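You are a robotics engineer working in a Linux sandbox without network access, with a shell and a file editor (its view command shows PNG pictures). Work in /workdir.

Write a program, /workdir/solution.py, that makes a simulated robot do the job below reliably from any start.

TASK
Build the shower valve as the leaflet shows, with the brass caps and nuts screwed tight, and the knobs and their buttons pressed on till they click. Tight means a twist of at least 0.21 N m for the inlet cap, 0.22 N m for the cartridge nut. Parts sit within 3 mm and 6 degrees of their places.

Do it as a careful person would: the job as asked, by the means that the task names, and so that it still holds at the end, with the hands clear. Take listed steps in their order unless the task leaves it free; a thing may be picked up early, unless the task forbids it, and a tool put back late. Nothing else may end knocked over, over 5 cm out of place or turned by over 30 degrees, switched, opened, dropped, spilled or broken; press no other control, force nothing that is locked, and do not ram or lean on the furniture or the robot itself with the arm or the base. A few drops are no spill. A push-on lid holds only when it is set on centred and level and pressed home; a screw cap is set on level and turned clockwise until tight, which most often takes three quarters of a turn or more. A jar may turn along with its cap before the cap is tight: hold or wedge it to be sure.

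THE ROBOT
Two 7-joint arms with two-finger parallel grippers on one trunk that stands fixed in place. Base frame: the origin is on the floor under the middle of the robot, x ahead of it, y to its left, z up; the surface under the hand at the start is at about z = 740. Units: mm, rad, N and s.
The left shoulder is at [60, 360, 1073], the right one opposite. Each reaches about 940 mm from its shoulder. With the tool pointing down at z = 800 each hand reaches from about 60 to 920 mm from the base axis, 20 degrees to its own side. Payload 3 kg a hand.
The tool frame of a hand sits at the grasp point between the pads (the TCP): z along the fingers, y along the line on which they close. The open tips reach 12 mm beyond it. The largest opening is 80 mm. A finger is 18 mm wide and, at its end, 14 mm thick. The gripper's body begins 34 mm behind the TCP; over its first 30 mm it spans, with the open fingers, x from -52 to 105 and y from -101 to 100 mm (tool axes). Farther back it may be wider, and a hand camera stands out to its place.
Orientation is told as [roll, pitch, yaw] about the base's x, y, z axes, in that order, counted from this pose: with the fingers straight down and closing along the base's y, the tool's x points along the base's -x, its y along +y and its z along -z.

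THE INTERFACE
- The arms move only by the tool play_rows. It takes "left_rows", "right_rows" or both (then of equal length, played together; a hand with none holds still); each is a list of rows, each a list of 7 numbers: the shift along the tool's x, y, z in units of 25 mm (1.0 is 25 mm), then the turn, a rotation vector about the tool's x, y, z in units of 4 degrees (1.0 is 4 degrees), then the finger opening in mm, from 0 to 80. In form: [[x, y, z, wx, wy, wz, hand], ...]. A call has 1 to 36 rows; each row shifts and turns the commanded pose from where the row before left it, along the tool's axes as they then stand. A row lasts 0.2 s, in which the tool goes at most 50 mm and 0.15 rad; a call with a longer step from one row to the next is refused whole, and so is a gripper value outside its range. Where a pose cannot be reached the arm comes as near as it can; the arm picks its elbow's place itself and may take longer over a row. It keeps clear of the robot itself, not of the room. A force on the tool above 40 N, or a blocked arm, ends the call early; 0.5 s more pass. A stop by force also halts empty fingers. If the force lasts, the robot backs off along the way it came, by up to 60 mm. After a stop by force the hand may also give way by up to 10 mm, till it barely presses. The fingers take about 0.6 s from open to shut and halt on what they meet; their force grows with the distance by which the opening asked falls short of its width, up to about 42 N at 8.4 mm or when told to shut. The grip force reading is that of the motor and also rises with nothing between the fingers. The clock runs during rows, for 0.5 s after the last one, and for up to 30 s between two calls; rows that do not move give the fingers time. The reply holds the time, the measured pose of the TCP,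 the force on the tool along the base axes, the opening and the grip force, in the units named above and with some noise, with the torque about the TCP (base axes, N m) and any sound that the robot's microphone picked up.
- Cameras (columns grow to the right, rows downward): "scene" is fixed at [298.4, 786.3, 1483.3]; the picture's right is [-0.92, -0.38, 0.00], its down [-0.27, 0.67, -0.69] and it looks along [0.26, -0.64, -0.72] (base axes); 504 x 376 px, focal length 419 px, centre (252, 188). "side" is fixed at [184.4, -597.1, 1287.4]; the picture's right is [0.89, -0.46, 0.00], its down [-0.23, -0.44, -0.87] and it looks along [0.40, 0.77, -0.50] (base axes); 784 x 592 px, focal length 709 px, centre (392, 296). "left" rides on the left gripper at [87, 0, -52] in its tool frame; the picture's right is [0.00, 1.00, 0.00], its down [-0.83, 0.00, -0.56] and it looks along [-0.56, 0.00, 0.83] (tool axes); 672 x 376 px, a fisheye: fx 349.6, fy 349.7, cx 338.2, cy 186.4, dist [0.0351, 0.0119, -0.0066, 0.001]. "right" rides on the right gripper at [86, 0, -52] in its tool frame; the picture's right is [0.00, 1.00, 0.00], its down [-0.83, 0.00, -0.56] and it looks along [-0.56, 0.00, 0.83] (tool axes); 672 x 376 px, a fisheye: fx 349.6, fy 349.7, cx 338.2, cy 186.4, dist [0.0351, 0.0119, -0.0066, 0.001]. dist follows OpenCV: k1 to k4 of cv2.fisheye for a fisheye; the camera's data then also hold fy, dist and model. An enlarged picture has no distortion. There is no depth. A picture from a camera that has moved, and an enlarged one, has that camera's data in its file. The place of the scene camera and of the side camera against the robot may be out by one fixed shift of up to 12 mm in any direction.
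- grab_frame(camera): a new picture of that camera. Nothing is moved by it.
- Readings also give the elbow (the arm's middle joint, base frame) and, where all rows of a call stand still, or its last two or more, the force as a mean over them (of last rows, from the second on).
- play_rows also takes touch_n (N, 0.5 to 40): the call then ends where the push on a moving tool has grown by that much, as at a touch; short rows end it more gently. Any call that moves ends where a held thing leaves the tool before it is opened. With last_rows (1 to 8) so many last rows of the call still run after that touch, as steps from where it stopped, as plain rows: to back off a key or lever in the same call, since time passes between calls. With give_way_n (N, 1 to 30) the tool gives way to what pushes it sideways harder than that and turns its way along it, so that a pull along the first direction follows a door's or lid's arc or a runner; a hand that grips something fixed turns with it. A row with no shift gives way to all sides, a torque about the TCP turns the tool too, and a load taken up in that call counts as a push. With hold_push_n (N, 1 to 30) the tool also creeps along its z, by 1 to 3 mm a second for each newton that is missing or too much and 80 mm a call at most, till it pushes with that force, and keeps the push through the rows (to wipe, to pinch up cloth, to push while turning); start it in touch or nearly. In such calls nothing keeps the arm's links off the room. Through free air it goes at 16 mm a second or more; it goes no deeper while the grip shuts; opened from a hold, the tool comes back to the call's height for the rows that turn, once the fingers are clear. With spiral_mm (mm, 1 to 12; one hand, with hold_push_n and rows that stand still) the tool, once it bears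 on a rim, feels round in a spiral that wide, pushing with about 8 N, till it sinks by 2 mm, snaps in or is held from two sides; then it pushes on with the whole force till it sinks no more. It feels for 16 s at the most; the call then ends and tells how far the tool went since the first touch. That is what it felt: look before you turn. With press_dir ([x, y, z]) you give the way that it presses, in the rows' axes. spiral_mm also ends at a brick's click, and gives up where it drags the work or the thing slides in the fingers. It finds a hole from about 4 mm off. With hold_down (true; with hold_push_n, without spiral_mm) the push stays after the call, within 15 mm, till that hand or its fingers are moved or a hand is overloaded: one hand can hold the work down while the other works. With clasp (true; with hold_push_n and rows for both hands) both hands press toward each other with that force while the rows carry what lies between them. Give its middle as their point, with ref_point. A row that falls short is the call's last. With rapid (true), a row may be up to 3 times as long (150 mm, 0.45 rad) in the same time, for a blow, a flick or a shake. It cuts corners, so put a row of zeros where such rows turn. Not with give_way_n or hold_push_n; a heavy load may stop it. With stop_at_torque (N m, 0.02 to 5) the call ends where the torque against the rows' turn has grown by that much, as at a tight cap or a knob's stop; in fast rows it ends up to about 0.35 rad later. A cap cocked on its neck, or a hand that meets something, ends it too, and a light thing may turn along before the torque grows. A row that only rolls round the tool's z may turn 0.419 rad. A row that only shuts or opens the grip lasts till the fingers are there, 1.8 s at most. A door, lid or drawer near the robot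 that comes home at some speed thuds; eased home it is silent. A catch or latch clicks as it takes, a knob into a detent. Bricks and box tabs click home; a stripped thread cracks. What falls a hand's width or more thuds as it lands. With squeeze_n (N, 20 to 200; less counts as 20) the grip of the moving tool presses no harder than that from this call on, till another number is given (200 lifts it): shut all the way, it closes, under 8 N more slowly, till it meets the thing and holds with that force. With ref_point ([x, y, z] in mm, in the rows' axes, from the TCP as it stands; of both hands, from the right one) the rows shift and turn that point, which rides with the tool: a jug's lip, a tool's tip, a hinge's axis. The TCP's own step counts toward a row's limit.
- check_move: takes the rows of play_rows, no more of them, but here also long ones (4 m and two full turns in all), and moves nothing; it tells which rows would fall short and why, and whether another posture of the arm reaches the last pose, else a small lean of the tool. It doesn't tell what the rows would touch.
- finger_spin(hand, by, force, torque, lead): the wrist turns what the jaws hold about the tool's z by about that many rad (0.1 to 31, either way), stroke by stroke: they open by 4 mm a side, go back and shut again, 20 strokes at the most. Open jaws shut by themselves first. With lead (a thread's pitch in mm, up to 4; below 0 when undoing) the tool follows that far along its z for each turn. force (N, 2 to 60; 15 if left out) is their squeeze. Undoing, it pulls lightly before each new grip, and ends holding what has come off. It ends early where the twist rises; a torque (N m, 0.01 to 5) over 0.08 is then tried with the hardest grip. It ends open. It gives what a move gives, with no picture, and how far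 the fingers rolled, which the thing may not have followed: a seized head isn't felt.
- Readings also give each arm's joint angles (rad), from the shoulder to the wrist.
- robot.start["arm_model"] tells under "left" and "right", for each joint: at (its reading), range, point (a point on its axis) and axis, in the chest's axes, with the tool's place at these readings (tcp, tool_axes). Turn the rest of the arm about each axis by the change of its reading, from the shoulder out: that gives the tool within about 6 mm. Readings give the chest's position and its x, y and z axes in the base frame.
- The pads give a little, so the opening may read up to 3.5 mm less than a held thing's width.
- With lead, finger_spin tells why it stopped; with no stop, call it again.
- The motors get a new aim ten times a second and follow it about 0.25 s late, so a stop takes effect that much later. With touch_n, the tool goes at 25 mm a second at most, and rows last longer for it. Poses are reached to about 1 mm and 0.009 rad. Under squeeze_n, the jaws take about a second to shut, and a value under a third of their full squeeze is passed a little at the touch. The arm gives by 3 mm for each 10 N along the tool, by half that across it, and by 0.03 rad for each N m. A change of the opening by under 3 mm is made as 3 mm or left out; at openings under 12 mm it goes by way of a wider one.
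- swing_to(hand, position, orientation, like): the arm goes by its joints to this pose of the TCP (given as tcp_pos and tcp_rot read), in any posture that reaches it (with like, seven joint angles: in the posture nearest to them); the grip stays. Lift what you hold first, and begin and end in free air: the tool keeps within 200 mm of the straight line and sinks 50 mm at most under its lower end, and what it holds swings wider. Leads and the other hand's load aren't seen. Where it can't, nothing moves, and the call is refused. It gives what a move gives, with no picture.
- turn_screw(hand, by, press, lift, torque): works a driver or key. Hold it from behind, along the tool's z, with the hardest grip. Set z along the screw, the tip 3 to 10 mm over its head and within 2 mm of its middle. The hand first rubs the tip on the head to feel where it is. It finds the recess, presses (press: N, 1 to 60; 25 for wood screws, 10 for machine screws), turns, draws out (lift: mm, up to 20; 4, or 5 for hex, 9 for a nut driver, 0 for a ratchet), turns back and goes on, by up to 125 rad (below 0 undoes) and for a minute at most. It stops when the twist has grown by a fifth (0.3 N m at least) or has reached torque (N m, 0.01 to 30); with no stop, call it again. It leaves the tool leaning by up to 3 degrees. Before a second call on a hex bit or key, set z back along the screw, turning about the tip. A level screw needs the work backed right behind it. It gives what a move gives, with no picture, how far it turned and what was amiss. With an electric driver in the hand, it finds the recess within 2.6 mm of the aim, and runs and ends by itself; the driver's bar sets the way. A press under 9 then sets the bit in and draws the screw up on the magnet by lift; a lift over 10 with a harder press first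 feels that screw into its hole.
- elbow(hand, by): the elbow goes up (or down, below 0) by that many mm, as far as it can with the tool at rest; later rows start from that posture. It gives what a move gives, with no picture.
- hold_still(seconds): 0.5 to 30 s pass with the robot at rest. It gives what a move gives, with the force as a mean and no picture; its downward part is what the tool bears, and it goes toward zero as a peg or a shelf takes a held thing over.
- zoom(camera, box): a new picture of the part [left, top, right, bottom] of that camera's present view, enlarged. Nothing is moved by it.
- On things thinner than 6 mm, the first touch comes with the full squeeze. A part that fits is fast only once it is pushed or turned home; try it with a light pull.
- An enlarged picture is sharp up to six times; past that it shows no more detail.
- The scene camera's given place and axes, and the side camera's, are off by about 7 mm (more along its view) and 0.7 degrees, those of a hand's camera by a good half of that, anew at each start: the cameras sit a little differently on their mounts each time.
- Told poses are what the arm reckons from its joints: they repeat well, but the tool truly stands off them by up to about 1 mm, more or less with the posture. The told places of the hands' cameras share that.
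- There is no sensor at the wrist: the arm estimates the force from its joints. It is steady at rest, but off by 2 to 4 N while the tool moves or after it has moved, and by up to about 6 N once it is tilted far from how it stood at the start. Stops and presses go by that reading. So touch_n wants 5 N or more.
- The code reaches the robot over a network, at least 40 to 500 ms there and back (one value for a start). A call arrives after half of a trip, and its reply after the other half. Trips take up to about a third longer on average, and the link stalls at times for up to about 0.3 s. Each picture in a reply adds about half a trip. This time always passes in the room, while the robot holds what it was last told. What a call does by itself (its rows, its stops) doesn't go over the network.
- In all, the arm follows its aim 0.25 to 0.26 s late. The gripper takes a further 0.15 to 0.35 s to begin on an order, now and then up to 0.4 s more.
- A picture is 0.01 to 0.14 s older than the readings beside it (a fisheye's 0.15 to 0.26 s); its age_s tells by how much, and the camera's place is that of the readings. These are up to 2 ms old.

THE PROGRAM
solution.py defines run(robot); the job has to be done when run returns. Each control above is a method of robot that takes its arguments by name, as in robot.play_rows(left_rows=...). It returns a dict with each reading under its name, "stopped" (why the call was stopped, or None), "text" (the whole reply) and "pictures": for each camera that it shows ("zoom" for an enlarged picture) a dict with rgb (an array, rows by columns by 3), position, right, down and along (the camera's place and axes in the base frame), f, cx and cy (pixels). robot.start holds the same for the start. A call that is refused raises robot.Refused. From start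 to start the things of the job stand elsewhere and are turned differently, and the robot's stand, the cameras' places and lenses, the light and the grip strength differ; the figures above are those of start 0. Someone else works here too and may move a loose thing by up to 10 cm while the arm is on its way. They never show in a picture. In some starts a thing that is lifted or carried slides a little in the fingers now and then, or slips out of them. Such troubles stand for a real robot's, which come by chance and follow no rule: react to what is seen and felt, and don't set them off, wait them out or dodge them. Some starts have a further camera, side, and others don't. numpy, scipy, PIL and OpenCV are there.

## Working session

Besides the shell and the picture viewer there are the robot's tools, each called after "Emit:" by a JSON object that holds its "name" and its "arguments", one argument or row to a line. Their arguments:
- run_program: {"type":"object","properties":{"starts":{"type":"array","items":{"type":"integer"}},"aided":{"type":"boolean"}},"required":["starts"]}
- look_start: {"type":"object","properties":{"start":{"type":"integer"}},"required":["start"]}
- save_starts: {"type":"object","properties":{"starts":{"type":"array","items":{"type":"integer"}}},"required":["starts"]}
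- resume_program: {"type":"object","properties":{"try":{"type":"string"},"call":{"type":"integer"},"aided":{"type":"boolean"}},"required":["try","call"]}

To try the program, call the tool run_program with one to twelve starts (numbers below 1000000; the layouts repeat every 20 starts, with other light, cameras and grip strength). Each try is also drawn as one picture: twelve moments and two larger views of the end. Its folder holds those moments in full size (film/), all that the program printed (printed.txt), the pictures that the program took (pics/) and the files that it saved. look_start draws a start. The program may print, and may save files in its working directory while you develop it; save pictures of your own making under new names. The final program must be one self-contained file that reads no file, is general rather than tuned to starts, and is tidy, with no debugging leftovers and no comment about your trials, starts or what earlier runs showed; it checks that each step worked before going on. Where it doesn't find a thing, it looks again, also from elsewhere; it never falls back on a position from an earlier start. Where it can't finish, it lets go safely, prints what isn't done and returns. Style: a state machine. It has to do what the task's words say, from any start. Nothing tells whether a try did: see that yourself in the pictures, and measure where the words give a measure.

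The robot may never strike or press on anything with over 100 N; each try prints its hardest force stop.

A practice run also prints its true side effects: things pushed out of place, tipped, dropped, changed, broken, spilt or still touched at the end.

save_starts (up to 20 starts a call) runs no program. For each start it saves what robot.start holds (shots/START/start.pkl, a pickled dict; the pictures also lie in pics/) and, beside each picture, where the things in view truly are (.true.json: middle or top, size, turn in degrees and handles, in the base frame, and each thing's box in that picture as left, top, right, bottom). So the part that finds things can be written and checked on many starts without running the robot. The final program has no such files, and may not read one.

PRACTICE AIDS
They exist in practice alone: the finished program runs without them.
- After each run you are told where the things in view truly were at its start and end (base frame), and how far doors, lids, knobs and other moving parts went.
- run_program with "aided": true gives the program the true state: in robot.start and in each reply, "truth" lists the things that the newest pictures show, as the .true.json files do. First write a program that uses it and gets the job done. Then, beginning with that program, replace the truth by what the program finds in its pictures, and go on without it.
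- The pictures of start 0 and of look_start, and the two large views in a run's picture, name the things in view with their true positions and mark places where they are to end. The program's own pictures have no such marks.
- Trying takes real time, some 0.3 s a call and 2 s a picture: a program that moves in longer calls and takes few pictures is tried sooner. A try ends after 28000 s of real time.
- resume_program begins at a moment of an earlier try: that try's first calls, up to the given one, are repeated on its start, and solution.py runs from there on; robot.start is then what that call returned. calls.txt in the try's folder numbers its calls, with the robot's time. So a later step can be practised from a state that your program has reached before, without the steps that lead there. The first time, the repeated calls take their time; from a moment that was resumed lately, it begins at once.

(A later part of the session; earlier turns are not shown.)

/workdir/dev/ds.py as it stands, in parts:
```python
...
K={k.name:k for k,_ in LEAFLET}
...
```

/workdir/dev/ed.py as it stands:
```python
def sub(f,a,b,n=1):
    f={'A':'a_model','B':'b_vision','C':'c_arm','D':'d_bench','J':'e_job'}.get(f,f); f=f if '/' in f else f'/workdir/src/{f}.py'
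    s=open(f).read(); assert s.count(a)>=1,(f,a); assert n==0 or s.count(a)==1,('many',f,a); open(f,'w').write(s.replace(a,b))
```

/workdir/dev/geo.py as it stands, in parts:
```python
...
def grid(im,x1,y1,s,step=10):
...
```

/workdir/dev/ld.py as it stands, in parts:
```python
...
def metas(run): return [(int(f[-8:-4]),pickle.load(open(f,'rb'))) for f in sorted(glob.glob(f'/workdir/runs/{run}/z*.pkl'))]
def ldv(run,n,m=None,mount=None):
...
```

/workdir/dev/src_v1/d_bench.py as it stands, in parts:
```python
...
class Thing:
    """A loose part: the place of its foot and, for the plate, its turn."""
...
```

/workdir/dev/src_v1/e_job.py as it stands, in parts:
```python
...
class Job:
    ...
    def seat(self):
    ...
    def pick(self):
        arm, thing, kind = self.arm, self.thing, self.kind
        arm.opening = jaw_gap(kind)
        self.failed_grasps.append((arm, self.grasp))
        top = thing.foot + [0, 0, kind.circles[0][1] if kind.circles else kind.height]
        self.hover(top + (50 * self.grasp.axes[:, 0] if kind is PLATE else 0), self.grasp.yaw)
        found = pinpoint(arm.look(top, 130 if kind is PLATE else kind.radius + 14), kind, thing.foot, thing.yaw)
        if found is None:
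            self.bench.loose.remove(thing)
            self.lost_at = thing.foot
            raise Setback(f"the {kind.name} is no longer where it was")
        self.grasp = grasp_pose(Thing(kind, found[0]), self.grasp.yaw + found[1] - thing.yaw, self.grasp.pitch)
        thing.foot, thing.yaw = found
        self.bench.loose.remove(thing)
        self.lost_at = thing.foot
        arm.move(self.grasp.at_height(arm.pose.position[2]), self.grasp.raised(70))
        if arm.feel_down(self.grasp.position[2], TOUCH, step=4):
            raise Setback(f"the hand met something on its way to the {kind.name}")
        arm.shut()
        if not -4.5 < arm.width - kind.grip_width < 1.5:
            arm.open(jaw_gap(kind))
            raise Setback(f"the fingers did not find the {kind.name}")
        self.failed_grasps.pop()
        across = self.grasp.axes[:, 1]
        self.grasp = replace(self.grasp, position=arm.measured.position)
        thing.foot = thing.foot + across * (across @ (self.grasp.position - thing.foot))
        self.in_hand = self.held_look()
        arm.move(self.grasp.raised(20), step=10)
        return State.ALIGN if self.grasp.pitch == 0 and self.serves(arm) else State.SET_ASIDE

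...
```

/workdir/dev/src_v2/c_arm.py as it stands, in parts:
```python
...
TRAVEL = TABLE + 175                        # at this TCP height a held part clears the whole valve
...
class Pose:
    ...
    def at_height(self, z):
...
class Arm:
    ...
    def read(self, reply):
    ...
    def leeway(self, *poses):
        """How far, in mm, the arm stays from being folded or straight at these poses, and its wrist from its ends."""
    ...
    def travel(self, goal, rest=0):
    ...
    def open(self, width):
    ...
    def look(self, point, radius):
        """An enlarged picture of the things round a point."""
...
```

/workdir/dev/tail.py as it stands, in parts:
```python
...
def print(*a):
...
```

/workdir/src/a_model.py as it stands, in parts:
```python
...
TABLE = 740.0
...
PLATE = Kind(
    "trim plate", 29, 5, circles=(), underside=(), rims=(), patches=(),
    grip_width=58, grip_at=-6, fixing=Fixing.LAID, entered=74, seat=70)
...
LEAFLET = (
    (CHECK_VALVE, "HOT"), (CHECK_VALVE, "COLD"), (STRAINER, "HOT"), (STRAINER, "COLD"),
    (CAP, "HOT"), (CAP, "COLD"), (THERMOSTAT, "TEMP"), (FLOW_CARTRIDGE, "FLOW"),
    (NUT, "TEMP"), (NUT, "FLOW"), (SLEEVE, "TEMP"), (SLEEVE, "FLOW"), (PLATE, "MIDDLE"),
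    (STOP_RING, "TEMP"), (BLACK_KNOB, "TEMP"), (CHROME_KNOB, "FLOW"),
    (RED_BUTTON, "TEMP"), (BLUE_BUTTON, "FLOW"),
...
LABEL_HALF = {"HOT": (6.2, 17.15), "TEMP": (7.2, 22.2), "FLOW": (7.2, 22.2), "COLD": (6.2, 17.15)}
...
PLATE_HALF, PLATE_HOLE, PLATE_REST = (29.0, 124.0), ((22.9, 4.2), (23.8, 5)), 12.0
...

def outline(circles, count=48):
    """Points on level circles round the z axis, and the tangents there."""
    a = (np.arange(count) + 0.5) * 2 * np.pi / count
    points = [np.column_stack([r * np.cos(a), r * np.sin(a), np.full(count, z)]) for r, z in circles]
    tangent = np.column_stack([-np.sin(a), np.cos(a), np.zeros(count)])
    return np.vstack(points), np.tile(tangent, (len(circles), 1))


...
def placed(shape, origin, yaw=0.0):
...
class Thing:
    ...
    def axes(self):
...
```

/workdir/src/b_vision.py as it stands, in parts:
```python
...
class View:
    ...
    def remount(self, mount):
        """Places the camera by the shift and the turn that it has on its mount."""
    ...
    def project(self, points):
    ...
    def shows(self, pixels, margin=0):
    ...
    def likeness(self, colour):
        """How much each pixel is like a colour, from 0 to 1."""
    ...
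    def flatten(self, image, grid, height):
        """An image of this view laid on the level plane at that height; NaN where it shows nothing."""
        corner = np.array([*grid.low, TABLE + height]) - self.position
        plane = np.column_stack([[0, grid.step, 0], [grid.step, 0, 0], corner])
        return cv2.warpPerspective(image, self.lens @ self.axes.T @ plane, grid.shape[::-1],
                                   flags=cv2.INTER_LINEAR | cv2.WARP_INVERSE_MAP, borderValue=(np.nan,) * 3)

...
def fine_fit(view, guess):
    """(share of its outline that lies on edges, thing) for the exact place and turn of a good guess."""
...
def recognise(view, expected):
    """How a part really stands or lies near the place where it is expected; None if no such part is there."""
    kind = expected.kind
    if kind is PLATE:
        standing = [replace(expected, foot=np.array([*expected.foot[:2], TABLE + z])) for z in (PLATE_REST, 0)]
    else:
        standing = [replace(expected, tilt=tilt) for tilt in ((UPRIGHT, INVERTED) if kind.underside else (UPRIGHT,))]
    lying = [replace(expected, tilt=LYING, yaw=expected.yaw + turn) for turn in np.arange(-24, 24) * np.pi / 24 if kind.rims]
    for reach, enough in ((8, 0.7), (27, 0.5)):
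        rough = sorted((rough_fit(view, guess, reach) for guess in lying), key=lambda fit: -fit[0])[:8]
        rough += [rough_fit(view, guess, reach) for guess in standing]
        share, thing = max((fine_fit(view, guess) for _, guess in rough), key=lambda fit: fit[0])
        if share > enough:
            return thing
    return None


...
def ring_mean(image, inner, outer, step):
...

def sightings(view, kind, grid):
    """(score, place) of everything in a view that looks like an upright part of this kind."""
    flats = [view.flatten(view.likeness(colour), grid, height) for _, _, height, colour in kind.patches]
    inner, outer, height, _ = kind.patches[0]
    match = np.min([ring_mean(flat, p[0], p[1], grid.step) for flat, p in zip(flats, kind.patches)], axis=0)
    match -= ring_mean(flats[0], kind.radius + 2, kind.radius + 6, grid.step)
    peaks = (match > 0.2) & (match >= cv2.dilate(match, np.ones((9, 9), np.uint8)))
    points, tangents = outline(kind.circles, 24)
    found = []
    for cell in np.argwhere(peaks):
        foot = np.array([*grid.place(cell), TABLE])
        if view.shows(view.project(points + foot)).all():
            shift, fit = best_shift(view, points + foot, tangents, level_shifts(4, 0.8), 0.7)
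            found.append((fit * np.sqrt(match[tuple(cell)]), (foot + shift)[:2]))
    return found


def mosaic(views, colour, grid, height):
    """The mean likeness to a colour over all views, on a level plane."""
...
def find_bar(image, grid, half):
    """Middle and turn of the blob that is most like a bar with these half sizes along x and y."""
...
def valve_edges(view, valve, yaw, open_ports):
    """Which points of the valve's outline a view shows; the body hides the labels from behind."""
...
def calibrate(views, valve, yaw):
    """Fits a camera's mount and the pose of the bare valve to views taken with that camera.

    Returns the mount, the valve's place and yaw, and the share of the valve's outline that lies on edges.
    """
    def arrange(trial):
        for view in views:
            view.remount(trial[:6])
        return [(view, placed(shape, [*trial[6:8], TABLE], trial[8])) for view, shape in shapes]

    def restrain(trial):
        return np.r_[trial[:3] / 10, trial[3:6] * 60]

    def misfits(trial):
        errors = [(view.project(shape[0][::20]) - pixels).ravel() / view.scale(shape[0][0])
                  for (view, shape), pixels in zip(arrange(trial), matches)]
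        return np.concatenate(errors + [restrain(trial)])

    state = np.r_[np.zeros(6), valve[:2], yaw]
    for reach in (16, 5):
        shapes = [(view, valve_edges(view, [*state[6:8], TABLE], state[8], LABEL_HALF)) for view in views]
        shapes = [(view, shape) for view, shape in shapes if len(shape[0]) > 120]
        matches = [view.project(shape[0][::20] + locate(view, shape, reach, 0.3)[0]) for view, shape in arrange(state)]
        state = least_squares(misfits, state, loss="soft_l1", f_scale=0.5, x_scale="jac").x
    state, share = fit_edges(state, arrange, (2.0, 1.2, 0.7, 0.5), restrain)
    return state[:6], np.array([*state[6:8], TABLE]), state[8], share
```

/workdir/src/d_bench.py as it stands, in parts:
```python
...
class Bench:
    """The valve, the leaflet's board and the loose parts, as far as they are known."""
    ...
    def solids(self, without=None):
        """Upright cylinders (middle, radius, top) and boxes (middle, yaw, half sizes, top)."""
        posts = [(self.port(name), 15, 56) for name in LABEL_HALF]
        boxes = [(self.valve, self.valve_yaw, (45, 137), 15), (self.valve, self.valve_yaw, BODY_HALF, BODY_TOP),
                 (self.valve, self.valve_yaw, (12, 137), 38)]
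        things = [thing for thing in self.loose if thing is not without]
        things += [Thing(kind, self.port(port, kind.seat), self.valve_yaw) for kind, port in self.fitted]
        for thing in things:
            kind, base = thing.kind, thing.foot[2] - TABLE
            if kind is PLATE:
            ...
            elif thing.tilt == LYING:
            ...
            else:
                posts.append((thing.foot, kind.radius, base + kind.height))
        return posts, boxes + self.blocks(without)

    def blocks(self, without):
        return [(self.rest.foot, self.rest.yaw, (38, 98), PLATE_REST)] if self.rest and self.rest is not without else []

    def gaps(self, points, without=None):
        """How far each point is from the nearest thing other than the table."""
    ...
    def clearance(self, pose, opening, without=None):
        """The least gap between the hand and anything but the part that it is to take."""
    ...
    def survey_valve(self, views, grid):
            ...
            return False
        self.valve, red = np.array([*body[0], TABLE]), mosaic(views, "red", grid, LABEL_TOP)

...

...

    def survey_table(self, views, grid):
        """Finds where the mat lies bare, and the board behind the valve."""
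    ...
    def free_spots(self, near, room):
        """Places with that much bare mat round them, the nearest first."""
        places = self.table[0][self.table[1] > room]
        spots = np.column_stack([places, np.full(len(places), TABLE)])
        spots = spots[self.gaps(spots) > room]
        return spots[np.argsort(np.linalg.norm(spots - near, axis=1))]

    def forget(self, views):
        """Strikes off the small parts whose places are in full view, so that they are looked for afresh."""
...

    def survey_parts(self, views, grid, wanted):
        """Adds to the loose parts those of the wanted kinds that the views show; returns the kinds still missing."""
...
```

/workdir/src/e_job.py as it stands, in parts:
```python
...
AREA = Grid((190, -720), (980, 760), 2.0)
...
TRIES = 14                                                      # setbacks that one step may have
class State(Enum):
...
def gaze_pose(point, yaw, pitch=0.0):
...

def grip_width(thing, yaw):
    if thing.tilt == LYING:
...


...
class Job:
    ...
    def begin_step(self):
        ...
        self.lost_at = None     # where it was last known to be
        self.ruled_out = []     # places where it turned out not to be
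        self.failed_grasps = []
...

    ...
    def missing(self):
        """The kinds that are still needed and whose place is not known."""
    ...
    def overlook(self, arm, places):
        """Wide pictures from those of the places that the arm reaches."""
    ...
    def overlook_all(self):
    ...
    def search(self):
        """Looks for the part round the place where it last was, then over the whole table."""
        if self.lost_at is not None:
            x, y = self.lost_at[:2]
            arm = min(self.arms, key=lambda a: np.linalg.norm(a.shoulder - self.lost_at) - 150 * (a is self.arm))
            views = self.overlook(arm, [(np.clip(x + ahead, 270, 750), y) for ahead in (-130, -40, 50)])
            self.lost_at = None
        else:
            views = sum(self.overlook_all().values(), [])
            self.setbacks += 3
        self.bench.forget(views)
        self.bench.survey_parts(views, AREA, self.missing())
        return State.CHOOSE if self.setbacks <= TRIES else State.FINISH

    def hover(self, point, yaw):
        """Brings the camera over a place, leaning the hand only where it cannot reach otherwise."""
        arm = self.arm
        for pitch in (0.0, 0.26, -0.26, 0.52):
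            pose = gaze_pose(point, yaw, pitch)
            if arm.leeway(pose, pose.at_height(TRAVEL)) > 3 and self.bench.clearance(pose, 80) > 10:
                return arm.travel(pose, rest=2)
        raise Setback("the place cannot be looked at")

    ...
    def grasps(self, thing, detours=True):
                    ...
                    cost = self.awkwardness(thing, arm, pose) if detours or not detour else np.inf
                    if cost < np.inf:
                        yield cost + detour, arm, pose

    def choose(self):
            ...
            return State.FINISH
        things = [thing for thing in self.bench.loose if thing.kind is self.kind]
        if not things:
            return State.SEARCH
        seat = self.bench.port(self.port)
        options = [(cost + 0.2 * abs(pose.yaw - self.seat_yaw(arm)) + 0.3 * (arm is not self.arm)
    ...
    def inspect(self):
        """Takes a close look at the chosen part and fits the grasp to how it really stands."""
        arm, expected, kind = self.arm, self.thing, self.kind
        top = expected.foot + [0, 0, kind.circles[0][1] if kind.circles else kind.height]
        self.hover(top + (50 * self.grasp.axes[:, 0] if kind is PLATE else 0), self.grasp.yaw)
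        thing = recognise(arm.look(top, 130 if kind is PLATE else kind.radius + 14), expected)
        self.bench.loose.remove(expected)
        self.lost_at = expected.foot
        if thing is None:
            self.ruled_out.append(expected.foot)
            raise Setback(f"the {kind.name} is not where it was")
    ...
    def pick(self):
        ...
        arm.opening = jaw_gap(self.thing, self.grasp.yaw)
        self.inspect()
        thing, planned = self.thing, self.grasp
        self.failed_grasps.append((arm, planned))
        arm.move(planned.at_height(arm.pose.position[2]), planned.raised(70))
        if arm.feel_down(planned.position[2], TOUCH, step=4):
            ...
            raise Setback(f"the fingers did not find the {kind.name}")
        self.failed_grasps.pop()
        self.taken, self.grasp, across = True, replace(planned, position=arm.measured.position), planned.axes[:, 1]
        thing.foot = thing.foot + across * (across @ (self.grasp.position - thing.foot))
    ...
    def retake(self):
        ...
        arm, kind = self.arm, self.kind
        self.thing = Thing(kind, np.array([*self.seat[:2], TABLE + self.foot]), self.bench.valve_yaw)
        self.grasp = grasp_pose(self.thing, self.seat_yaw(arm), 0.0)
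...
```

```bash
cd /workdir/dev && cat > s2.py <<'E'
from ld import *
import ld,re
def load(run):
    M=[(n,m) for n,m in metas(run) if m['state'] in ('survey','calibrate')]
    V=[ldv(run,n,m) for n,m in M if m['state']=='survey']
    last={m['side']:m for n,m in metas(run) if m['state'] not in('survey','calibrate')}
    s=pickle.load(open(sorted(glob.glob(f'/workdir/runs/{run}/s0*.pkl'))[0],'rb'))
    cal=[x for x in s if isinstance(x,list) and len(x)==2 and isinstance(x[0],tuple) and len(x[0])==2][0]
    for v in V:
        mount,v.mat=cal[v.m['side']=='right']; v.remount(mount)
    b=Bench(); b.valve,b.valve_yaw=s[1],s[2]; b.survey_table(V,AREA)
    T={(t['name'],*t['centre'][:2]) for n,m in M for t in m['truth']}
    return V,b,T
if __name__=='__main__':
  for run in sys.argv[1:]:
    V,b,T=load(run); t0=time.time()
    C=b.candidates(V,AREA,[k for k,_ in LEAFLET if k is not PLATE]); miss=b.survey_parts(V,AREA,[k for k,_ in LEAFLET])
    out=[]; 
    for t in b.loose:
        if t.kind is PLATE: continue
        near=[x for x in T if np.hypot(x[1]-t.foot[0],x[2]-t.foot[1])<12]
        s=[c[0] for c in C if c[1] is t.kind and np.linalg.norm(c[2]-t.foot)<1][0]
        riv=max([(c[0],c[1].name) for c in C if c[1] is not t.kind and np.linalg.norm(c[2]-t.foot)<12],default=(0,''))
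        ok=(near and near[0][0]==t.kind.name) or (not near and t.kind.name in('chrome knob','blue knob button'))
        err=np.hypot(near[0][1]-t.foot[0],near[0][2]-t.foot[1]) if near else 0
        if not ok or s<0.42 or s-riv[0]<0.12 or err>2.5: out.append(f"{'' if ok else 'BAD '}{t.kind.name[:12]} {s:.2f} vs {riv[1][:9]} {riv[0]:.2f} e{err:.1f}")
    far=[(round(c[0],2),c[1].name[:9],c[2][:2].round()) for c in sorted(C,key=lambda c:-c[0]) if all(np.linalg.norm(c[2]-t.foot)>12 for t in b.loose) and b.gaps(c[2][None])[0]>c[1].radius-8][:2]
    print(run,[k.name for k in miss],'; '.join(out),'| stray',far,f'{time.time()-t0:.0f}s')
E
python3 - <<'E'
s=open('/workdir/src/d_bench.py').read()
a=s.index('    def survey_parts(')
s=s[:a]+'''    def candidates(self, views, grid, kinds):
        """(support, kind, foot) of all that several views agree on as upright parts of these kinds."""
        found = []
        for kind in dict.fromkeys(kinds):
            seen = sorted(((score, place, i) for i, view in enumerate(views)
                           for score, place in sightings(view, kind, grid)), key=lambda s: -s[0])
            while seen:
                near = [s for s in seen if np.linalg.norm(s[1] - seen[0][1]) < 11]
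                seen = [s for s in seen if np.linalg.norm(s[1] - near[0][1]) >= 11]
                foot = np.array([*np.mean([s[1] for s in near], axis=0), TABLE])
                rim = outline([(kind.radius + 4, kind.height)], 8)[0] + foot
                showing = sum(view.shows(view.project(rim)).all() for view in views)
                scores = {i: score for score, _, i in reversed(near)}
                found.append((sum(scores.values()) / (max(showing, len(scores)) + 0.5), kind, foot))
        return found

    def survey_parts(self, views, grid, wanted):
        """Adds to the loose parts those of the wanted kinds that the views show; returns the kinds still missing."""
        wanted = list(wanted)
        if PLATE in wanted:
            bar = find_bar(mosaic(views, "grey", grid, PLATE_REST + PLATE.height), grid, PLATE_HALF)
            if bar:
                self.rest = Thing(PLATE, np.array([*bar[0], TABLE + PLATE_REST]), bar[1])
                self.loose.append(self.rest)
                wanted.remove(PLATE)
        candidates = self.candidates(views, grid, [kind for kind in wanted if kind is not PLATE])
        for support, kind, foot in sorted(candidates, key=lambda c: -c[0]):
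            if support > 0.25 and kind in wanted and self.gaps(foot[None])[0] > kind.radius - 8:
                self.loose.append(Thing(kind, foot))
                wanted.remove(kind)
        return wanted
'''
open('/workdir/src/d_bench.py','w').write(s)
E
export OMP_NUM_THREADS=1 OPENBLAS_NUM_THREADS=1; (python3 s2.py 025_start1 025_start2 030_start0 030_start3 030_start6 & python3 s2.py 030_start7 030_start8 033_start22 033_start27; wait) 2>&1 | cut -c1-420
```

```text
025_start1 [] check valve 0.53 vs gauze str 0.41 e0.0; check valve 0.52 vs gauze str 0.46 e0.5 | stray [(np.float64(0.33), 'gauze str', array([690., 277.])), (np.float64(0.25), 'gauze str', array([739.,  73.]))] 23s
025_start2 [] check valve 0.55 vs gauze str 0.47 e0.6; flow cartrid 0.54 vs blue knob 0.43 e0.9 | stray [(np.float64(0.32), 'gauze str', array([836., 106.])), (np.float64(0.29), 'gauze str', array([ 861., -294.]))] 24s
Traceback (most recent call last):
  File "/workdir/dev/s2.py", line 16, in <module>
    V,b,T=load(run); t0=time.time()
          ~~~~^^^^^
  File "/workdir/dev/s2.py", line 7, in load
    s=pickle.load(open(sorted(glob.glob(f'/workdir/runs/{run}/s0*.pkl'))[0],'rb'))
                       ~~~~~~~~~~~~~~~~~~~~~~~~~~~~~~~~~~~~~~~~~~~~~~~~~^^^
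IndexError: list index out of range
030_start7 [] check valve 0.56 vs gauze str 0.44 e0.2; check valve 0.55 vs gauze str 0.47 e0.2; flow cartrid 0.52 vs blue knob 0.44 e0.6 | stray [(np.float64(0.29), 'gauze str', array([729., 396.])), (np.float64(0.28), 'gauze str', array([728., 372.]))] 23s
030_start8 [] thermostat c 0.54 vs red knob  0.47 e0.6; check valve 0.52 vs gauze str 0.43 e0.7; flow cartrid 0.52 vs blue knob 0.48 e0.6 | stray [(np.float64(0.33), 'gauze str', array([852., 170.])), (np.float64(0.27), 'gauze str', array([ 847., -233.]))] 24s
033_start22 [] check valve 0.55 vs gauze str 0.43 e0.8 | stray [(np.float64(0.32), 'gauze str', array([837., 106.])), (np.float64(0.3), 'chrome kn', array([838.,  98.]))] 23s
033_start27 [] check valve 0.56 vs gauze str 0.46 e1.2; check valve 0.54 vs gauze str 0.42 e0.4; flow cartrid 0.51 vs blue knob 0.44 e0.3 | stray [(np.float64(0.22), 'gauze str', array([ 220., -602.])), (np.float64(0.19), 'gauze str', array([ 223., -675.]))] 23s
```

```bash
cd /workdir/dev && python3 - <<'E'
from ed import sub
sub('D','''np.array([*np.mean([s[1] for s in near], axis=0), TABLE])''','''np.array([*np.median([s[1] for s in near], axis=0), TABLE])''')
sub('D','''                scores = {i: score for score, _, i in reversed(near)}
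''','''                scores = {i: score / (1 + np.sum((place - foot[:2]) ** 2) / 16) for score, place, i in reversed(near)}
''')
E
sed -i 's/s<0.42 or s-riv\[0\]<0.12/s<0.45 or s-riv[0]<0.2/; s/round(c\[0\],2),c/round(float(c[0]),2),c/; s/c\[2\]\[:2\].round())/c[2][:2].round().tolist())/' s2.py
export OMP_NUM_THREADS=1 OPENBLAS_NUM_THREADS=1; (python3 s2.py 025_start1 025_start2 030_start3 030_start6 & python3 s2.py 030_start7 030_start8 033_start22 033_start27; wait) 2>&1 | cut -c1-420
```

```text
030_start7 []  | stray [(0.24, 'gauze str', [222.0, -604.0]), (0.2, 'gauze str', [332.0, -604.0])] 24s
030_start8 [] check valve 0.52 vs gauze str 0.36 e0.6 | stray [(0.27, 'gauze str', [852.0, 170.0]), (0.24, 'gauze str', [252.0, -657.0])] 24s
033_start22 [] check valve 0.46 vs gauze str 0.27 e0.8 | stray [(0.25, 'gauze str', [838.0, 107.0]), (0.24, 'gauze str', [850.0, -96.0])] 26s
033_start27 []  | stray [(0.22, 'gauze str', [220.0, -602.0]), (0.19, 'gauze str', [223.0, -675.0])] 24s
025_start1 [] check valve 0.52 vs gauze str 0.33 e0.0 | stray [(0.24, 'gauze str', [218.0, -644.0]), (0.21, 'gauze str', [689.0, 278.0])] 24s
025_start2 []  | stray [(0.24, 'gauze str', [262.0, -661.0]), (0.24, 'gauze str', [256.0, -642.0])] 25s
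030_start3 [] check valve 0.57 vs gauze str 0.37 e1.0; check valve 0.48 vs gauze str 0.34 e1.2 | stray [(0.25, 'gauze str', [233.0, -638.0]), (0.21, 'gauze str', [272.0, -500.0])] 25s
030_start6 [] black knob 0.41 vs chrome kn 0.10 e0.3 | stray [(0.25, 'gauze str', [223.0, -477.0]), (0.24, 'gauze str', [231.0, -620.0])] 24s
```

```bash
cd /workdir/dev && python3 - <<'E'
from ed import sub
s=open('/workdir/src/d_bench.py').read()
a=s.index('    def survey_parts(')
s=s[:a]+'''    def lumps(self, views, grid, kinds):
        """(support, kind, foot) of the unknown small things on the mat that have the colour and size of these kinds."""
        flats = np.array([view.flatten(view.likeness("mat"), grid, 8) for view in views])
        covered = (np.nan_to_num(flats).max(axis=0) < 0.5) & np.isfinite(flats).any(axis=0)
        _, labels, stats, _ = cv2.connectedComponentsWithStats(covered.astype(np.uint8))
        cells = np.argwhere(covered & (stats[labels, cv2.CC_STAT_AREA] * grid.step ** 2 < 90000))
        unknown = np.zeros(grid.shape, np.uint8)
        unknown[tuple(cells.T)] = self.gaps(on_table(grid.place(cells))) > 4
        count, labels = cv2.connectedComponents(cv2.morphologyEx(unknown, cv2.MORPH_OPEN, np.ones((4, 4), np.uint8)))
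        found = []
        for kind in dict.fromkeys(kinds):
            colour = mosaic(views, kind.patches[0][3], grid, 8)
            for lump in (labels == label for label in range(1, count)):
                size = lump.sum() * grid.step ** 2 / (np.pi * kind.radius ** 2)
                foot = on_table(grid.place(np.argwhere(lump).mean(axis=0)))
                found.append((min(size, 1.5 / size, 1.0) * colour[lump].mean(), kind, foot))
        return found

    def survey_parts(self, views, grid, wanted, ruled_out=()):
        """Adds to the loose parts those of the wanted kinds that the views show, the upright ones first."""
        small = [kind for kind in wanted if kind is not PLATE]
        bar = PLATE in wanted and find_bar(mosaic(views, "grey", grid, PLATE_REST + PLATE.height), grid, PLATE_HALF)
        if bar:
            self.loose.append(Thing(PLATE, np.array([*bar[0], TABLE + PLATE_REST]), bar[1]))
            self.rest = self.rest or self.loose[-1]
        for find, enough in ((self.candidates, 0.3), (self.lumps, 0.12)):
            for support, kind, foot in sorted(find(views, grid, small) if small else [], key=lambda found: -found[0]):
                if (support > enough and kind in small and self.gaps(foot[None])[0] > min(kind.radius - 8, 4)
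                        and not any(other.kind is kind and np.linalg.norm(other.foot - foot) < 8 for other in ruled_out)):
                    self.loose.append(Thing(kind, foot))
                    small.remove(kind)
'''
open('/workdir/src/d_bench.py','w').write(s)
sub('D','''foot = np.array([*np.median([s[1] for s in near], axis=0), TABLE])''','''foot = on_table(np.median([s[1] for s in near], axis=0))''')
sub('D','''        places = self.table[0][self.table[1] > room]
        spots = np.column_stack([places, np.full(len(places), TABLE)])
''','''        spots = on_table(self.table[0][self.table[1] > room])
''')
sub('D','''        return posts, boxes + self.blocks(without)

    def blocks(self, without):
        return [(self.rest.foot, self.rest.yaw, (38, 98), PLATE_REST)] if self.rest and self.rest is not without else []
''','''        if self.rest and not (without and without.kind is PLATE):
            boxes.append((self.rest.foot, self.rest.yaw, (38, 98), PLATE_REST))
        return posts, boxes
''')
sub('D','self.valve, red = np.array([*body[0], TABLE]),','self.valve, red = on_table(body[0]),')
sub('D','Thing(PLATE, np.array([*bar[0], TABLE + PLATE_REST]), bar[1])','Thing(PLATE, on_table(bar[0], PLATE_REST), bar[1])')
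sub('A','''def outline(circles, count=48):''','''def on_table(places, height=0.0):
    """The points at a height over one or more places."""
    places = np.asarray(places, float)[..., :2]
    return np.concatenate([places, np.full_like(places[..., :1], TABLE + height)], axis=-1)


def outline(circles, count=48):''')
sub('B','foot = np.array([*grid.place(cell), TABLE])','foot = on_table(grid.place(cell))')
sub('B','foot=np.array([*expected.foot[:2], TABLE + z])) for z in','foot=on_table(expected.foot, height)) for height in')
sub('B','corner = np.array([*grid.low, TABLE + height]) - self.position','corner = on_table(grid.low, height) - self.position')
sub('B','placed(shape, [*trial[6:8], TABLE], trial[8])','placed(shape, on_table(trial[6:8]), trial[8])')
sub('B','valve_edges(view, [*state[6:8], TABLE], state[8], LABEL_HALF)','valve_edges(view, on_table(state[6:8]), state[8], LABEL_HALF)')
sub('B','np.array([*state[6:8], TABLE]), state[8], share','on_table(state[6:8]), state[8], share')
sub('B','''        share, thing = max((fine_fit(view, guess) for _, guess in rough), key=lambda fit: fit[0])
''','''        share, thing = max((fine_fit(view, guess) for _, guess in rough),
                           key=lambda fit: fit[0] + 0.04 * np.cos(fit[1].yaw - expected.yaw))
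''')
sub('J','np.array([*self.seat[:2], TABLE + self.foot])','on_table(self.seat, self.foot)')
sub('J','''        self.ruled_out = []     # places where it turned out not to be''','''        self.ruled_out = []     # what was taken for it, and turned out to be something else''')
sub('J','''        if self.lost_at is not None:
            x, y = self.lost_at[:2]
            arm = min(self.arms, key=lambda a: np.linalg.norm(a.shoulder - self.lost_at) - 150 * (a is self.arm))
            views = self.overlook(arm, [(np.clip(x + ahead, 270, 750), y) for ahead in (-130, -40, 50)])
            self.lost_at = None
        else:
            views = sum(self.overlook_all().values(), [])
            self.setbacks += 3
        self.bench.forget(views)
        self.bench.survey_parts(views, AREA, self.missing())
        return State.CHOOSE if self.setbacks <= TRIES else State.FINISH
''','''        lost_at, ruled_out, self.lost_at = self.lost_at, self.ruled_out, None
        if lost_at is not None:
            arm = min(self.arms, key=lambda a: np.linalg.norm(a.shoulder - lost_at) - 150 * (a is self.arm))
            views = self.overlook(arm, [(np.clip(lost_at[0] + ahead, 270, 750), lost_at[1] + aside)
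                                        for ahead, aside in ((-130, 0), (-40, 60), (50, 0), (-40, -60))])
        else:
            views = sum(self.overlook_all().values(), [])
            self.ruled_out, self.setbacks = [], self.setbacks + 3
        if views:
            self.bench.forget(views)
            self.bench.survey_parts(views, AREA, self.missing(), ruled_out)
        return State.CHOOSE if self.setbacks <= TRIES else State.FINISH
''')
sub('J','''        """Brings the camera over a place, leaning the hand only where it cannot reach otherwise."""
        arm = self.arm
        for pitch in (0.0, 0.26, -0.26, 0.52):
            pose = gaze_pose(point, yaw, pitch)
            if arm.leeway(pose, pose.at_height(TRAVEL)) > 3 and self.bench.clearance(pose, 80) > 10:
                return arm.travel(pose, rest=2)
''','''        for pose in lookouts(self.arm, point, yaw):
            if self.bench.clearance(pose, 80) > 10:
                return self.arm.travel(pose, rest=2)
''')
sub('J','''def grip_width(thing, yaw):''','''def lookouts(arm, point, yaw):
    """The poses from which an arm can look down on a point, those with the least lean first."""
    poses = (gaze_pose(point, yaw, pitch) for pitch in (0.0, 0.26, -0.26, 0.52))
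    return (pose for pose in poses if arm.leeway(pose, pose.at_height(TRAVEL)) > 3)


def grip_width(thing, yaw):''')
sub('J','''                    if cost < np.inf:
''','''                    if cost < np.inf and any(lookouts(arm, thing.middle, yaw)):
''')
sub('J','''        things = [thing for thing in self.bench.loose if thing.kind is self.kind]
        if not things:
            return State.SEARCH
''','''        if self.kind in self.missing():
            return State.SEARCH
        things = [thing for thing in self.bench.loose if thing.kind is self.kind]
''')
sub('J','''        top = expected.foot + [0, 0, kind.circles[0][1] if kind.circles else kind.height]
        self.hover(top + (50 * self.grasp.axes[:, 0] if kind is PLATE else 0), self.grasp.yaw)
        thing = recognise(arm.look(top, 130 if kind is PLATE else kind.radius + 14), expected)
''','''        self.hover(expected.middle + (50 * self.grasp.axes[:, 0] if kind is PLATE else 0), self.grasp.yaw)
        thing = recognise(arm.look(expected.middle, 130 if kind is PLATE else kind.height / 2 + 28), expected)
''')
sub('J','self.ruled_out.append(expected.foot)','self.ruled_out.append(expected)')
sub('J','''        self.inspect()
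        thing, planned = self.thing, self.grasp
        self.failed_grasps.append((arm, planned))
''','''        self.failed_grasps.append((arm, self.grasp))
        self.inspect()
        thing, planned = self.thing, self.grasp
''')
sub('J','''        self.failed_grasps.pop()
''','''        self.failed_grasps, self.ruled_out = [], []
''')
E
sed -i 's/miss=b.survey_parts(V,AREA,\[k for k,_ in LEAFLET\])/b.survey_parts(V,AREA,[k for k,_ in LEAFLET]); miss=[] if len(b.loose)==18 else [PLATE]/' s2.py
cat > s3.py <<'E'
from s2 import *
for run in sys.argv[1:]:
    V,b,T=load(run); b.survey_parts(V,AREA,[k for k,_ in LEAFLET]); A=list(b.loose); t0=time.time()
    kinds=[k for k,_ in LEAFLET if k is not PLATE]
    print(run,len(A),'false lumps',[(round(float(s),2),k.name[:8],f[:2].round().tolist()) for s,k,f in sorted(b.lumps(V,AREA,kinds),key=lambda x:-x[0])[:3]],round(time.time()-t0,1))
    b.loose=[b.rest]; L=b.lumps(V,AREA,kinds)
    print('   ',[ (t.kind.name[:6],*[round(float(x),2) for x in max([(s,np.linalg.norm(f-t.foot)) for s,k,f in L if k is t.kind and np.linalg.norm(f-t.foot)<15],default=(0,0))]) for t in A if t.kind is not PLATE])
E
export OMP_NUM_THREADS=1 OPENBLAS_NUM_THREADS=1; (python3 s3.py 025_start1 030_start3 030_start6 & python3 s3.py 030_start8 033_start22 033_start27; wait) 2>&1 | cut -c1-520
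```

```text
025_start1 18 false lumps [] 2.9
    [('cartri', 0.7, 3.31), ('chrome', 0.4, 9.57), ('cartri', 0.54, 2.71), ('chrome', 0.28, 10.86), ('gauze ', 0.8, 3.07), ('chrome', 0.0, 0.0), ('inlet ', 0.69, 3.73), ('gauze ', 0.86, 3.68), ('blue k', 0.85, 2.35), ('black ', 0.41, 7.74), ('inlet ', 0.69, 4.23), ('thermo', 0.76, 3.09), ('stop r', 0.46, 2.86), ('red kn', 0.78, 2.59), ('check ', 0.0, 0.0), ('flow c', 0.76, 2.98), ('check ', 0.0, 0.0)]
030_start3 18 false lumps [(1.0, 'gauze st', [769.0, -36.0]), (0.58, 'check va', [769.0, -36.0]), (0.48, 'check va', [773.0, 5.0])] 3.2
    [('cartri', 0.68, 2.58), ('stop r', 0.71, 3.49), ('cartri', 0.44, 5.8), ('chrome', 0.0, 0.0), ('chrome', 0.2, 10.25), ('gauze ', 0.87, 2.81), ('gauze ', 0.82, 3.25), ('inlet ', 0.81, 3.6), ('inlet ', 0.76, 3.67), ('black ', 0.53, 8.41), ('chrome', 0.54, 7.84), ('check ', 0.0, 0.0), ('blue k', 0.86, 2.57), ('red kn', 0.84, 3.86), ('thermo', 0.69, 3.9), ('check ', 0.33, 1.04), ('flow c', 0.8, 2.89)]
030_start6 18 false lumps [(0.13, 'chrome s', [657.0, 754.0]), (0.09, 'chrome k', [657.0, 754.0]), (0.03, 'black kn', [657.0, 754.0])] 3.2
    [('cartri', 0.61, 3.35), ('stop r', 0.69, 3.17), ('cartri', 0.57, 1.59), ('chrome', 0.21, 12.23), ('chrome', 0.39, 6.6), ('chrome', 0.2, 11.39), ('inlet ', 0.84, 3.53), ('gauze ', 0.83, 4.04), ('red kn', 0.86, 2.49), ('inlet ', 0.81, 2.91), ('gauze ', 0.82, 3.28), ('check ', 0.0, 0.0), ('blue k', 0.85, 3.08), ('check ', 0.35, 1.0), ('thermo', 0.77, 3.56), ('flow c', 0.8, 3.64), ('black ', 0.56, 7.91)]
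030_start8 18 false lumps [(0.8, 'chrome s', [915.0, 172.0]), (0.6, 'chrome k', [915.0, 172.0]), (0.17, 'gauze st', [915.0, 172.0])] 3.8
    [('cartri', 0.65, 3.52), ('stop r', 0.69, 3.69), ('cartri', 0.75, 3.22), ('chrome', 0.0, 0.0), ('gauze ', 0.8, 2.93), ('black ', 0.25, 10.05), ('inlet ', 0.83, 3.9), ('chrome', 0.0, 0.0), ('inlet ', 0.82, 3.51), ('gauze ', 0.83, 3.73), ('check ', 0.0, 0.0), ('blue k', 0.86, 2.45), ('red kn', 0.84, 3.67), ('chrome', 0.0, 0.0), ('thermo', 0.79, 3.87), ('check ', 0.0, 0.0), ('flow c', 0.75, 2.43)]
033_start22 18 false lumps [(0.36, 'chrome s', [910.0, 100.0]), (0.26, 'chrome k', [910.0, 100.0]), (0.07, 'gauze st', [910.0, 100.0])] 3.0
    [('cartri', 0.71, 3.08), ('chrome', 0.19, 14.2), ('chrome', 0.0, 0.0), ('stop r', 0.68, 3.29), ('chrome', 0.17, 14.41), ('black ', 0.29, 12.06), ('cartri', 0.58, 0.73), ('gauze ', 0.71, 3.08), ('inlet ', 0.84, 2.82), ('red kn', 0.86, 2.75), ('gauze ', 0.73, 2.66), ('blue k', 0.86, 2.63), ('inlet ', 0.83, 4.43), ('flow c', 0.7, 2.68), ('thermo', 0.88, 4.6), ('check ', 0.0, 0.0), ('check ', 0.0, 0.0)]
033_start27 18 false lumps [] 2.9
    [('cartri', 0.7, 2.26), ('cartri', 0.51, 0.55), ('stop r', 0.7, 3.35), ('chrome', 0.34, 8.42), ('gauze ', 0.83, 3.33), ('chrome', 0.32, 6.53), ('gauze ', 0.85, 3.12), ('red kn', 0.85, 3.01), ('chrome', 0.0, 0.0), ('inlet ', 0.75, 2.68), ('inlet ', 0.82, 3.63), ('black ', 0.46, 6.98), ('check ', 0.48, 0.3), ('check ', 0.61, 1.81), ('thermo', 0.83, 4.12), ('flow c', 0.79, 2.81), ('blue k', 0.82, 3.36)]
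```

```bash
cd /workdir/dev && python3 - <<'E'
from ed import sub
s=open('/workdir/src/d_bench.py').read()
a=s.index('    def lumps('); b=s.index('    def survey_parts(')
s=s[:a]+'''    def lumps(self, views, grid, kinds):
        """(support, kind, foot) of the patches on the mat that have the colour and size of these kinds."""
        found = []
        for kind in dict.fromkeys(kinds):
            colour, mat = (mosaic(views, name, grid, kind.radius) for name in (kind.patches[0][3], "mat"))
            fit = (ring_mean(colour, 0, 0.9 * kind.radius, grid.step)
                   * ring_mean(mat, 1.4 * kind.radius + 4, 1.4 * kind.radius + 12, grid.step))
            found += [(fit[tuple(cell)], kind, on_table(grid.place(cell))) for cell in peaks(fit, 0.1)]
        return found

'''+s[b:]
open('/workdir/src/d_bench.py','w').write(s)
sub('B','''    peaks = (match > 0.2) & (match >= cv2.dilate(match, np.ones((9, 9), np.uint8)))
''','')
sub('B','for cell in np.argwhere(peaks):','for cell in peaks(match, 0.2):')
sub('B','''def sightings(''','''def peaks(image, least):
    return np.argwhere((image > least) & (image >= cv2.dilate(image, np.ones((9, 9), np.uint8))))


def sightings(''')
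E
cat > s3.py <<'E'
from s2 import *
for run in sys.argv[1:]:
    V,b,T=load(run); b.survey_parts(V,AREA,[k for k,_ in LEAFLET]); A=list(b.loose); t0=time.time()
    kinds=[k for k,_ in LEAFLET if k is not PLATE]; L=b.lumps(V,AREA,kinds)
    print(run,len(A),'false lumps',[(round(float(s),2),k.name[:8],f[:2].round().tolist(),round(b.gaps(f[None])[0])) for s,k,f in sorted(L,key=lambda x:-x[0]) if b.gaps(f[None])[0]>min(k.radius-8,4)][:4],round(time.time()-t0,1))
    print('   ',' '.join('%s %.2f/%.0f'%(t.kind.name[:8],*max([(s,np.linalg.norm(f-t.foot)) for s,k,f in L if k is t.kind and np.linalg.norm(f-t.foot)<15],default=(0,0))) for t in A if t.kind is not PLATE))
E
cat > s4.py <<'E'
from ds import *
for run in ('035_start22','036_start22','037_start22'):
    M=[(n,m) for n,m in metas(run) if m['state']=='shoot' and m['cam']['f']<700]; out=[]
    for i in range(0,len(M)-2):
        G=M[i:i+3]
        if len({(m['thing'][0],m['thing'][3],*m['thing'][1]) for n,m in G})>1 or G[0][1]['thing'][3]==0: continue
        k,foot,yaw,tilt=G[0][1]['thing']; V=[ldv(run,n,m) for n,m in G]; b=Bench()
        f=lambda L:max([(s,np.linalg.norm(x-foot)) for s,_,x in L if np.linalg.norm(x-foot)<30],default=(0,0))
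        out.append('%s/%.0f lump %.2f/%.0f upr %.2f/%.0f'%(k[:9],tilt,*f(b.lumps(V,AREA,[K[k]])),*f(b.candidates(V,AREA,[K[k]]))))
    print(run,' | '.join(out))
E
export OMP_NUM_THREADS=1 OPENBLAS_NUM_THREADS=1; (python3 s3.py 025_start1 030_start3 030_start6 030_start8 033_start22 & python3 s4.py; wait) 2>&1 | cut -c1-620
```

```text
035_start22 inlet cap/2 lump 0.72/3 upr 0.49/2 | inlet cap/3 lump 0.49/4 upr 0.34/4 | chrome sl/2 lump 0.91/11 upr 0.38/14 | chrome sl/3 lump 0.86/6 upr 0.39/3 | stop ring/3 lump 0.74/3 upr 0.60/0 | black kno/2 lump 0.55/7 upr 0.38/2 | black kno/3 lump 0.97/4 upr 0.31/5 | chrome kn/2 lump 0.80/8 upr 0.31/8 | chrome kn/3 lump 0.91/2 upr 0.47/1
036_start22 thermosta/2 lump 0.89/3 upr 0.00/0 | cartridge/2 lump 0.50/7 upr 0.25/7 | stop ring/2 lump 0.48/6 upr 0.27/10 | flow cart/2 lump 0.82/2 upr 0.15/9
037_start22 check val/2 lump 0.98/3 upr 0.00/0 | check val/3 lump 0.95/3 upr 0.00/0 | gauze str/2 lump 0.71/11 upr 0.47/10 | cartridge/2 lump 0.78/24 upr 0.21/26 | stop ring/2 lump 0.48/8 upr 0.25/7 | stop ring/3 lump 0.80/3 upr 0.64/3 | red knob /2 lump 0.84/4 upr 0.53/5 | red knob /3 lump 0.97/3 upr 0.59/4
025_start1 18 false lumps [(0.56, 'check va', [690.0, 280.0], 17), (0.46, 'gauze st', [692.0, 278.0], 15), (0.45, 'chrome s', [700.0, 270.0], 9), (0.44, 'chrome k', [698.0, 272.0], 11)] 4.9
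    cartridg 0.74/2 chrome s 0.92/1 cartridg 0.55/0 chrome k 0.97/1 gauze st 0.96/2 chrome s 0.90/4 inlet ca 0.84/2 gauze st 0.98/1 blue kno 0.94/1 black kn 0.76/3 inlet ca 0.84/3 thermost 0.87/1 stop rin 0.51/2 red knob 0.97/0 check va 0.76/3 flow car 0.89/1 check va 0.80/2
030_start3 18 false lumps [(0.57, 'check va', [764.0, -60.0], 8), (0.54, 'gauze st', [766.0, -58.0], 7), (0.47, 'chrome k', [764.0, -52.0], 9), (0.45, 'black kn', [784.0, -720.0], 200)] 4.1
    cartridg 0.72/2 stop rin 0.81/3 cartridg 0.73/2 chrome s 0.86/3 chrome s 0.91/2 gauze st 0.98/0 gauze st 0.97/2 inlet ca 0.95/1 inlet ca 0.84/3 black kn 0.92/1 chrome k 0.98/2 check va 0.76/3 blue kno 0.96/1 red knob 0.99/2 thermost 0.90/2 check va 0.74/3 flow car 0.87/1
030_start6 18 false lumps [(0.58, 'check va', [762.0, -230.0], 41), (0.56, 'check va', [748.0, 178.0], 3), (0.55, 'gauze st', [764.0, -228.0], 40), (0.45, 'chrome k', [764.0, -222.0], 34)] 4.3
    cartridg 0.70/2 stop rin 0.79/2 cartridg 0.72/2 chrome s 0.88/3 chrome s 0.93/3 chrome k 0.95/1 inlet ca 0.91/2 gauze st 0.98/2 red knob 1.00/1 inlet ca 0.91/2 gauze st 0.98/1 check va 0.64/2 blue kno 0.98/1 check va 0.74/3 thermost 0.94/1 flow car 0.88/1 black kn 0.68/3
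030_start8 18 false lumps [(0.58, 'check va', [850.0, -236.0], 2), (0.57, 'check va', [854.0, 172.0], 17), (0.46, 'gauze st', [852.0, 170.0], 15), (0.44, 'chrome k', [858.0, 160.0], 5)] 4.1
    cartridg 0.73/3 stop rin 0.78/1 cartridg 0.71/3 chrome s 0.84/2 gauze st 0.97/0 black kn 0.91/2 inlet ca 0.96/1 chrome k 0.95/3 inlet ca 0.97/2 gauze st 0.96/2 check va 0.73/3 blue kno 0.96/2 red knob 0.98/1 chrome s 0.88/6 thermost 0.93/2 check va 0.77/3 flow car 0.88/1
033_start22 18 false lumps [(0.53, 'check va', [840.0, 110.0], 43), (0.48, 'black kn', [796.0, -720.0], 200), (0.44, 'chrome s', [844.0, 96.0], 29), (0.44, 'gauze st', [840.0, 108.0], 41)] 4.2
    cartridg 0.72/2 chrome k 0.92/3 chrome s 0.77/1 stop rin 0.75/3 chrome s 0.88/3 black kn 0.92/1 cartridg 0.72/3 gauze st 0.94/1 inlet ca 0.89/1 red knob 0.97/2 gauze st 0.94/1 blue kno 0.98/0 inlet ca 0.94/1 flow car 0.85/1 thermost 0.91/3 check va 0.71/2 check va 0.76/3
```

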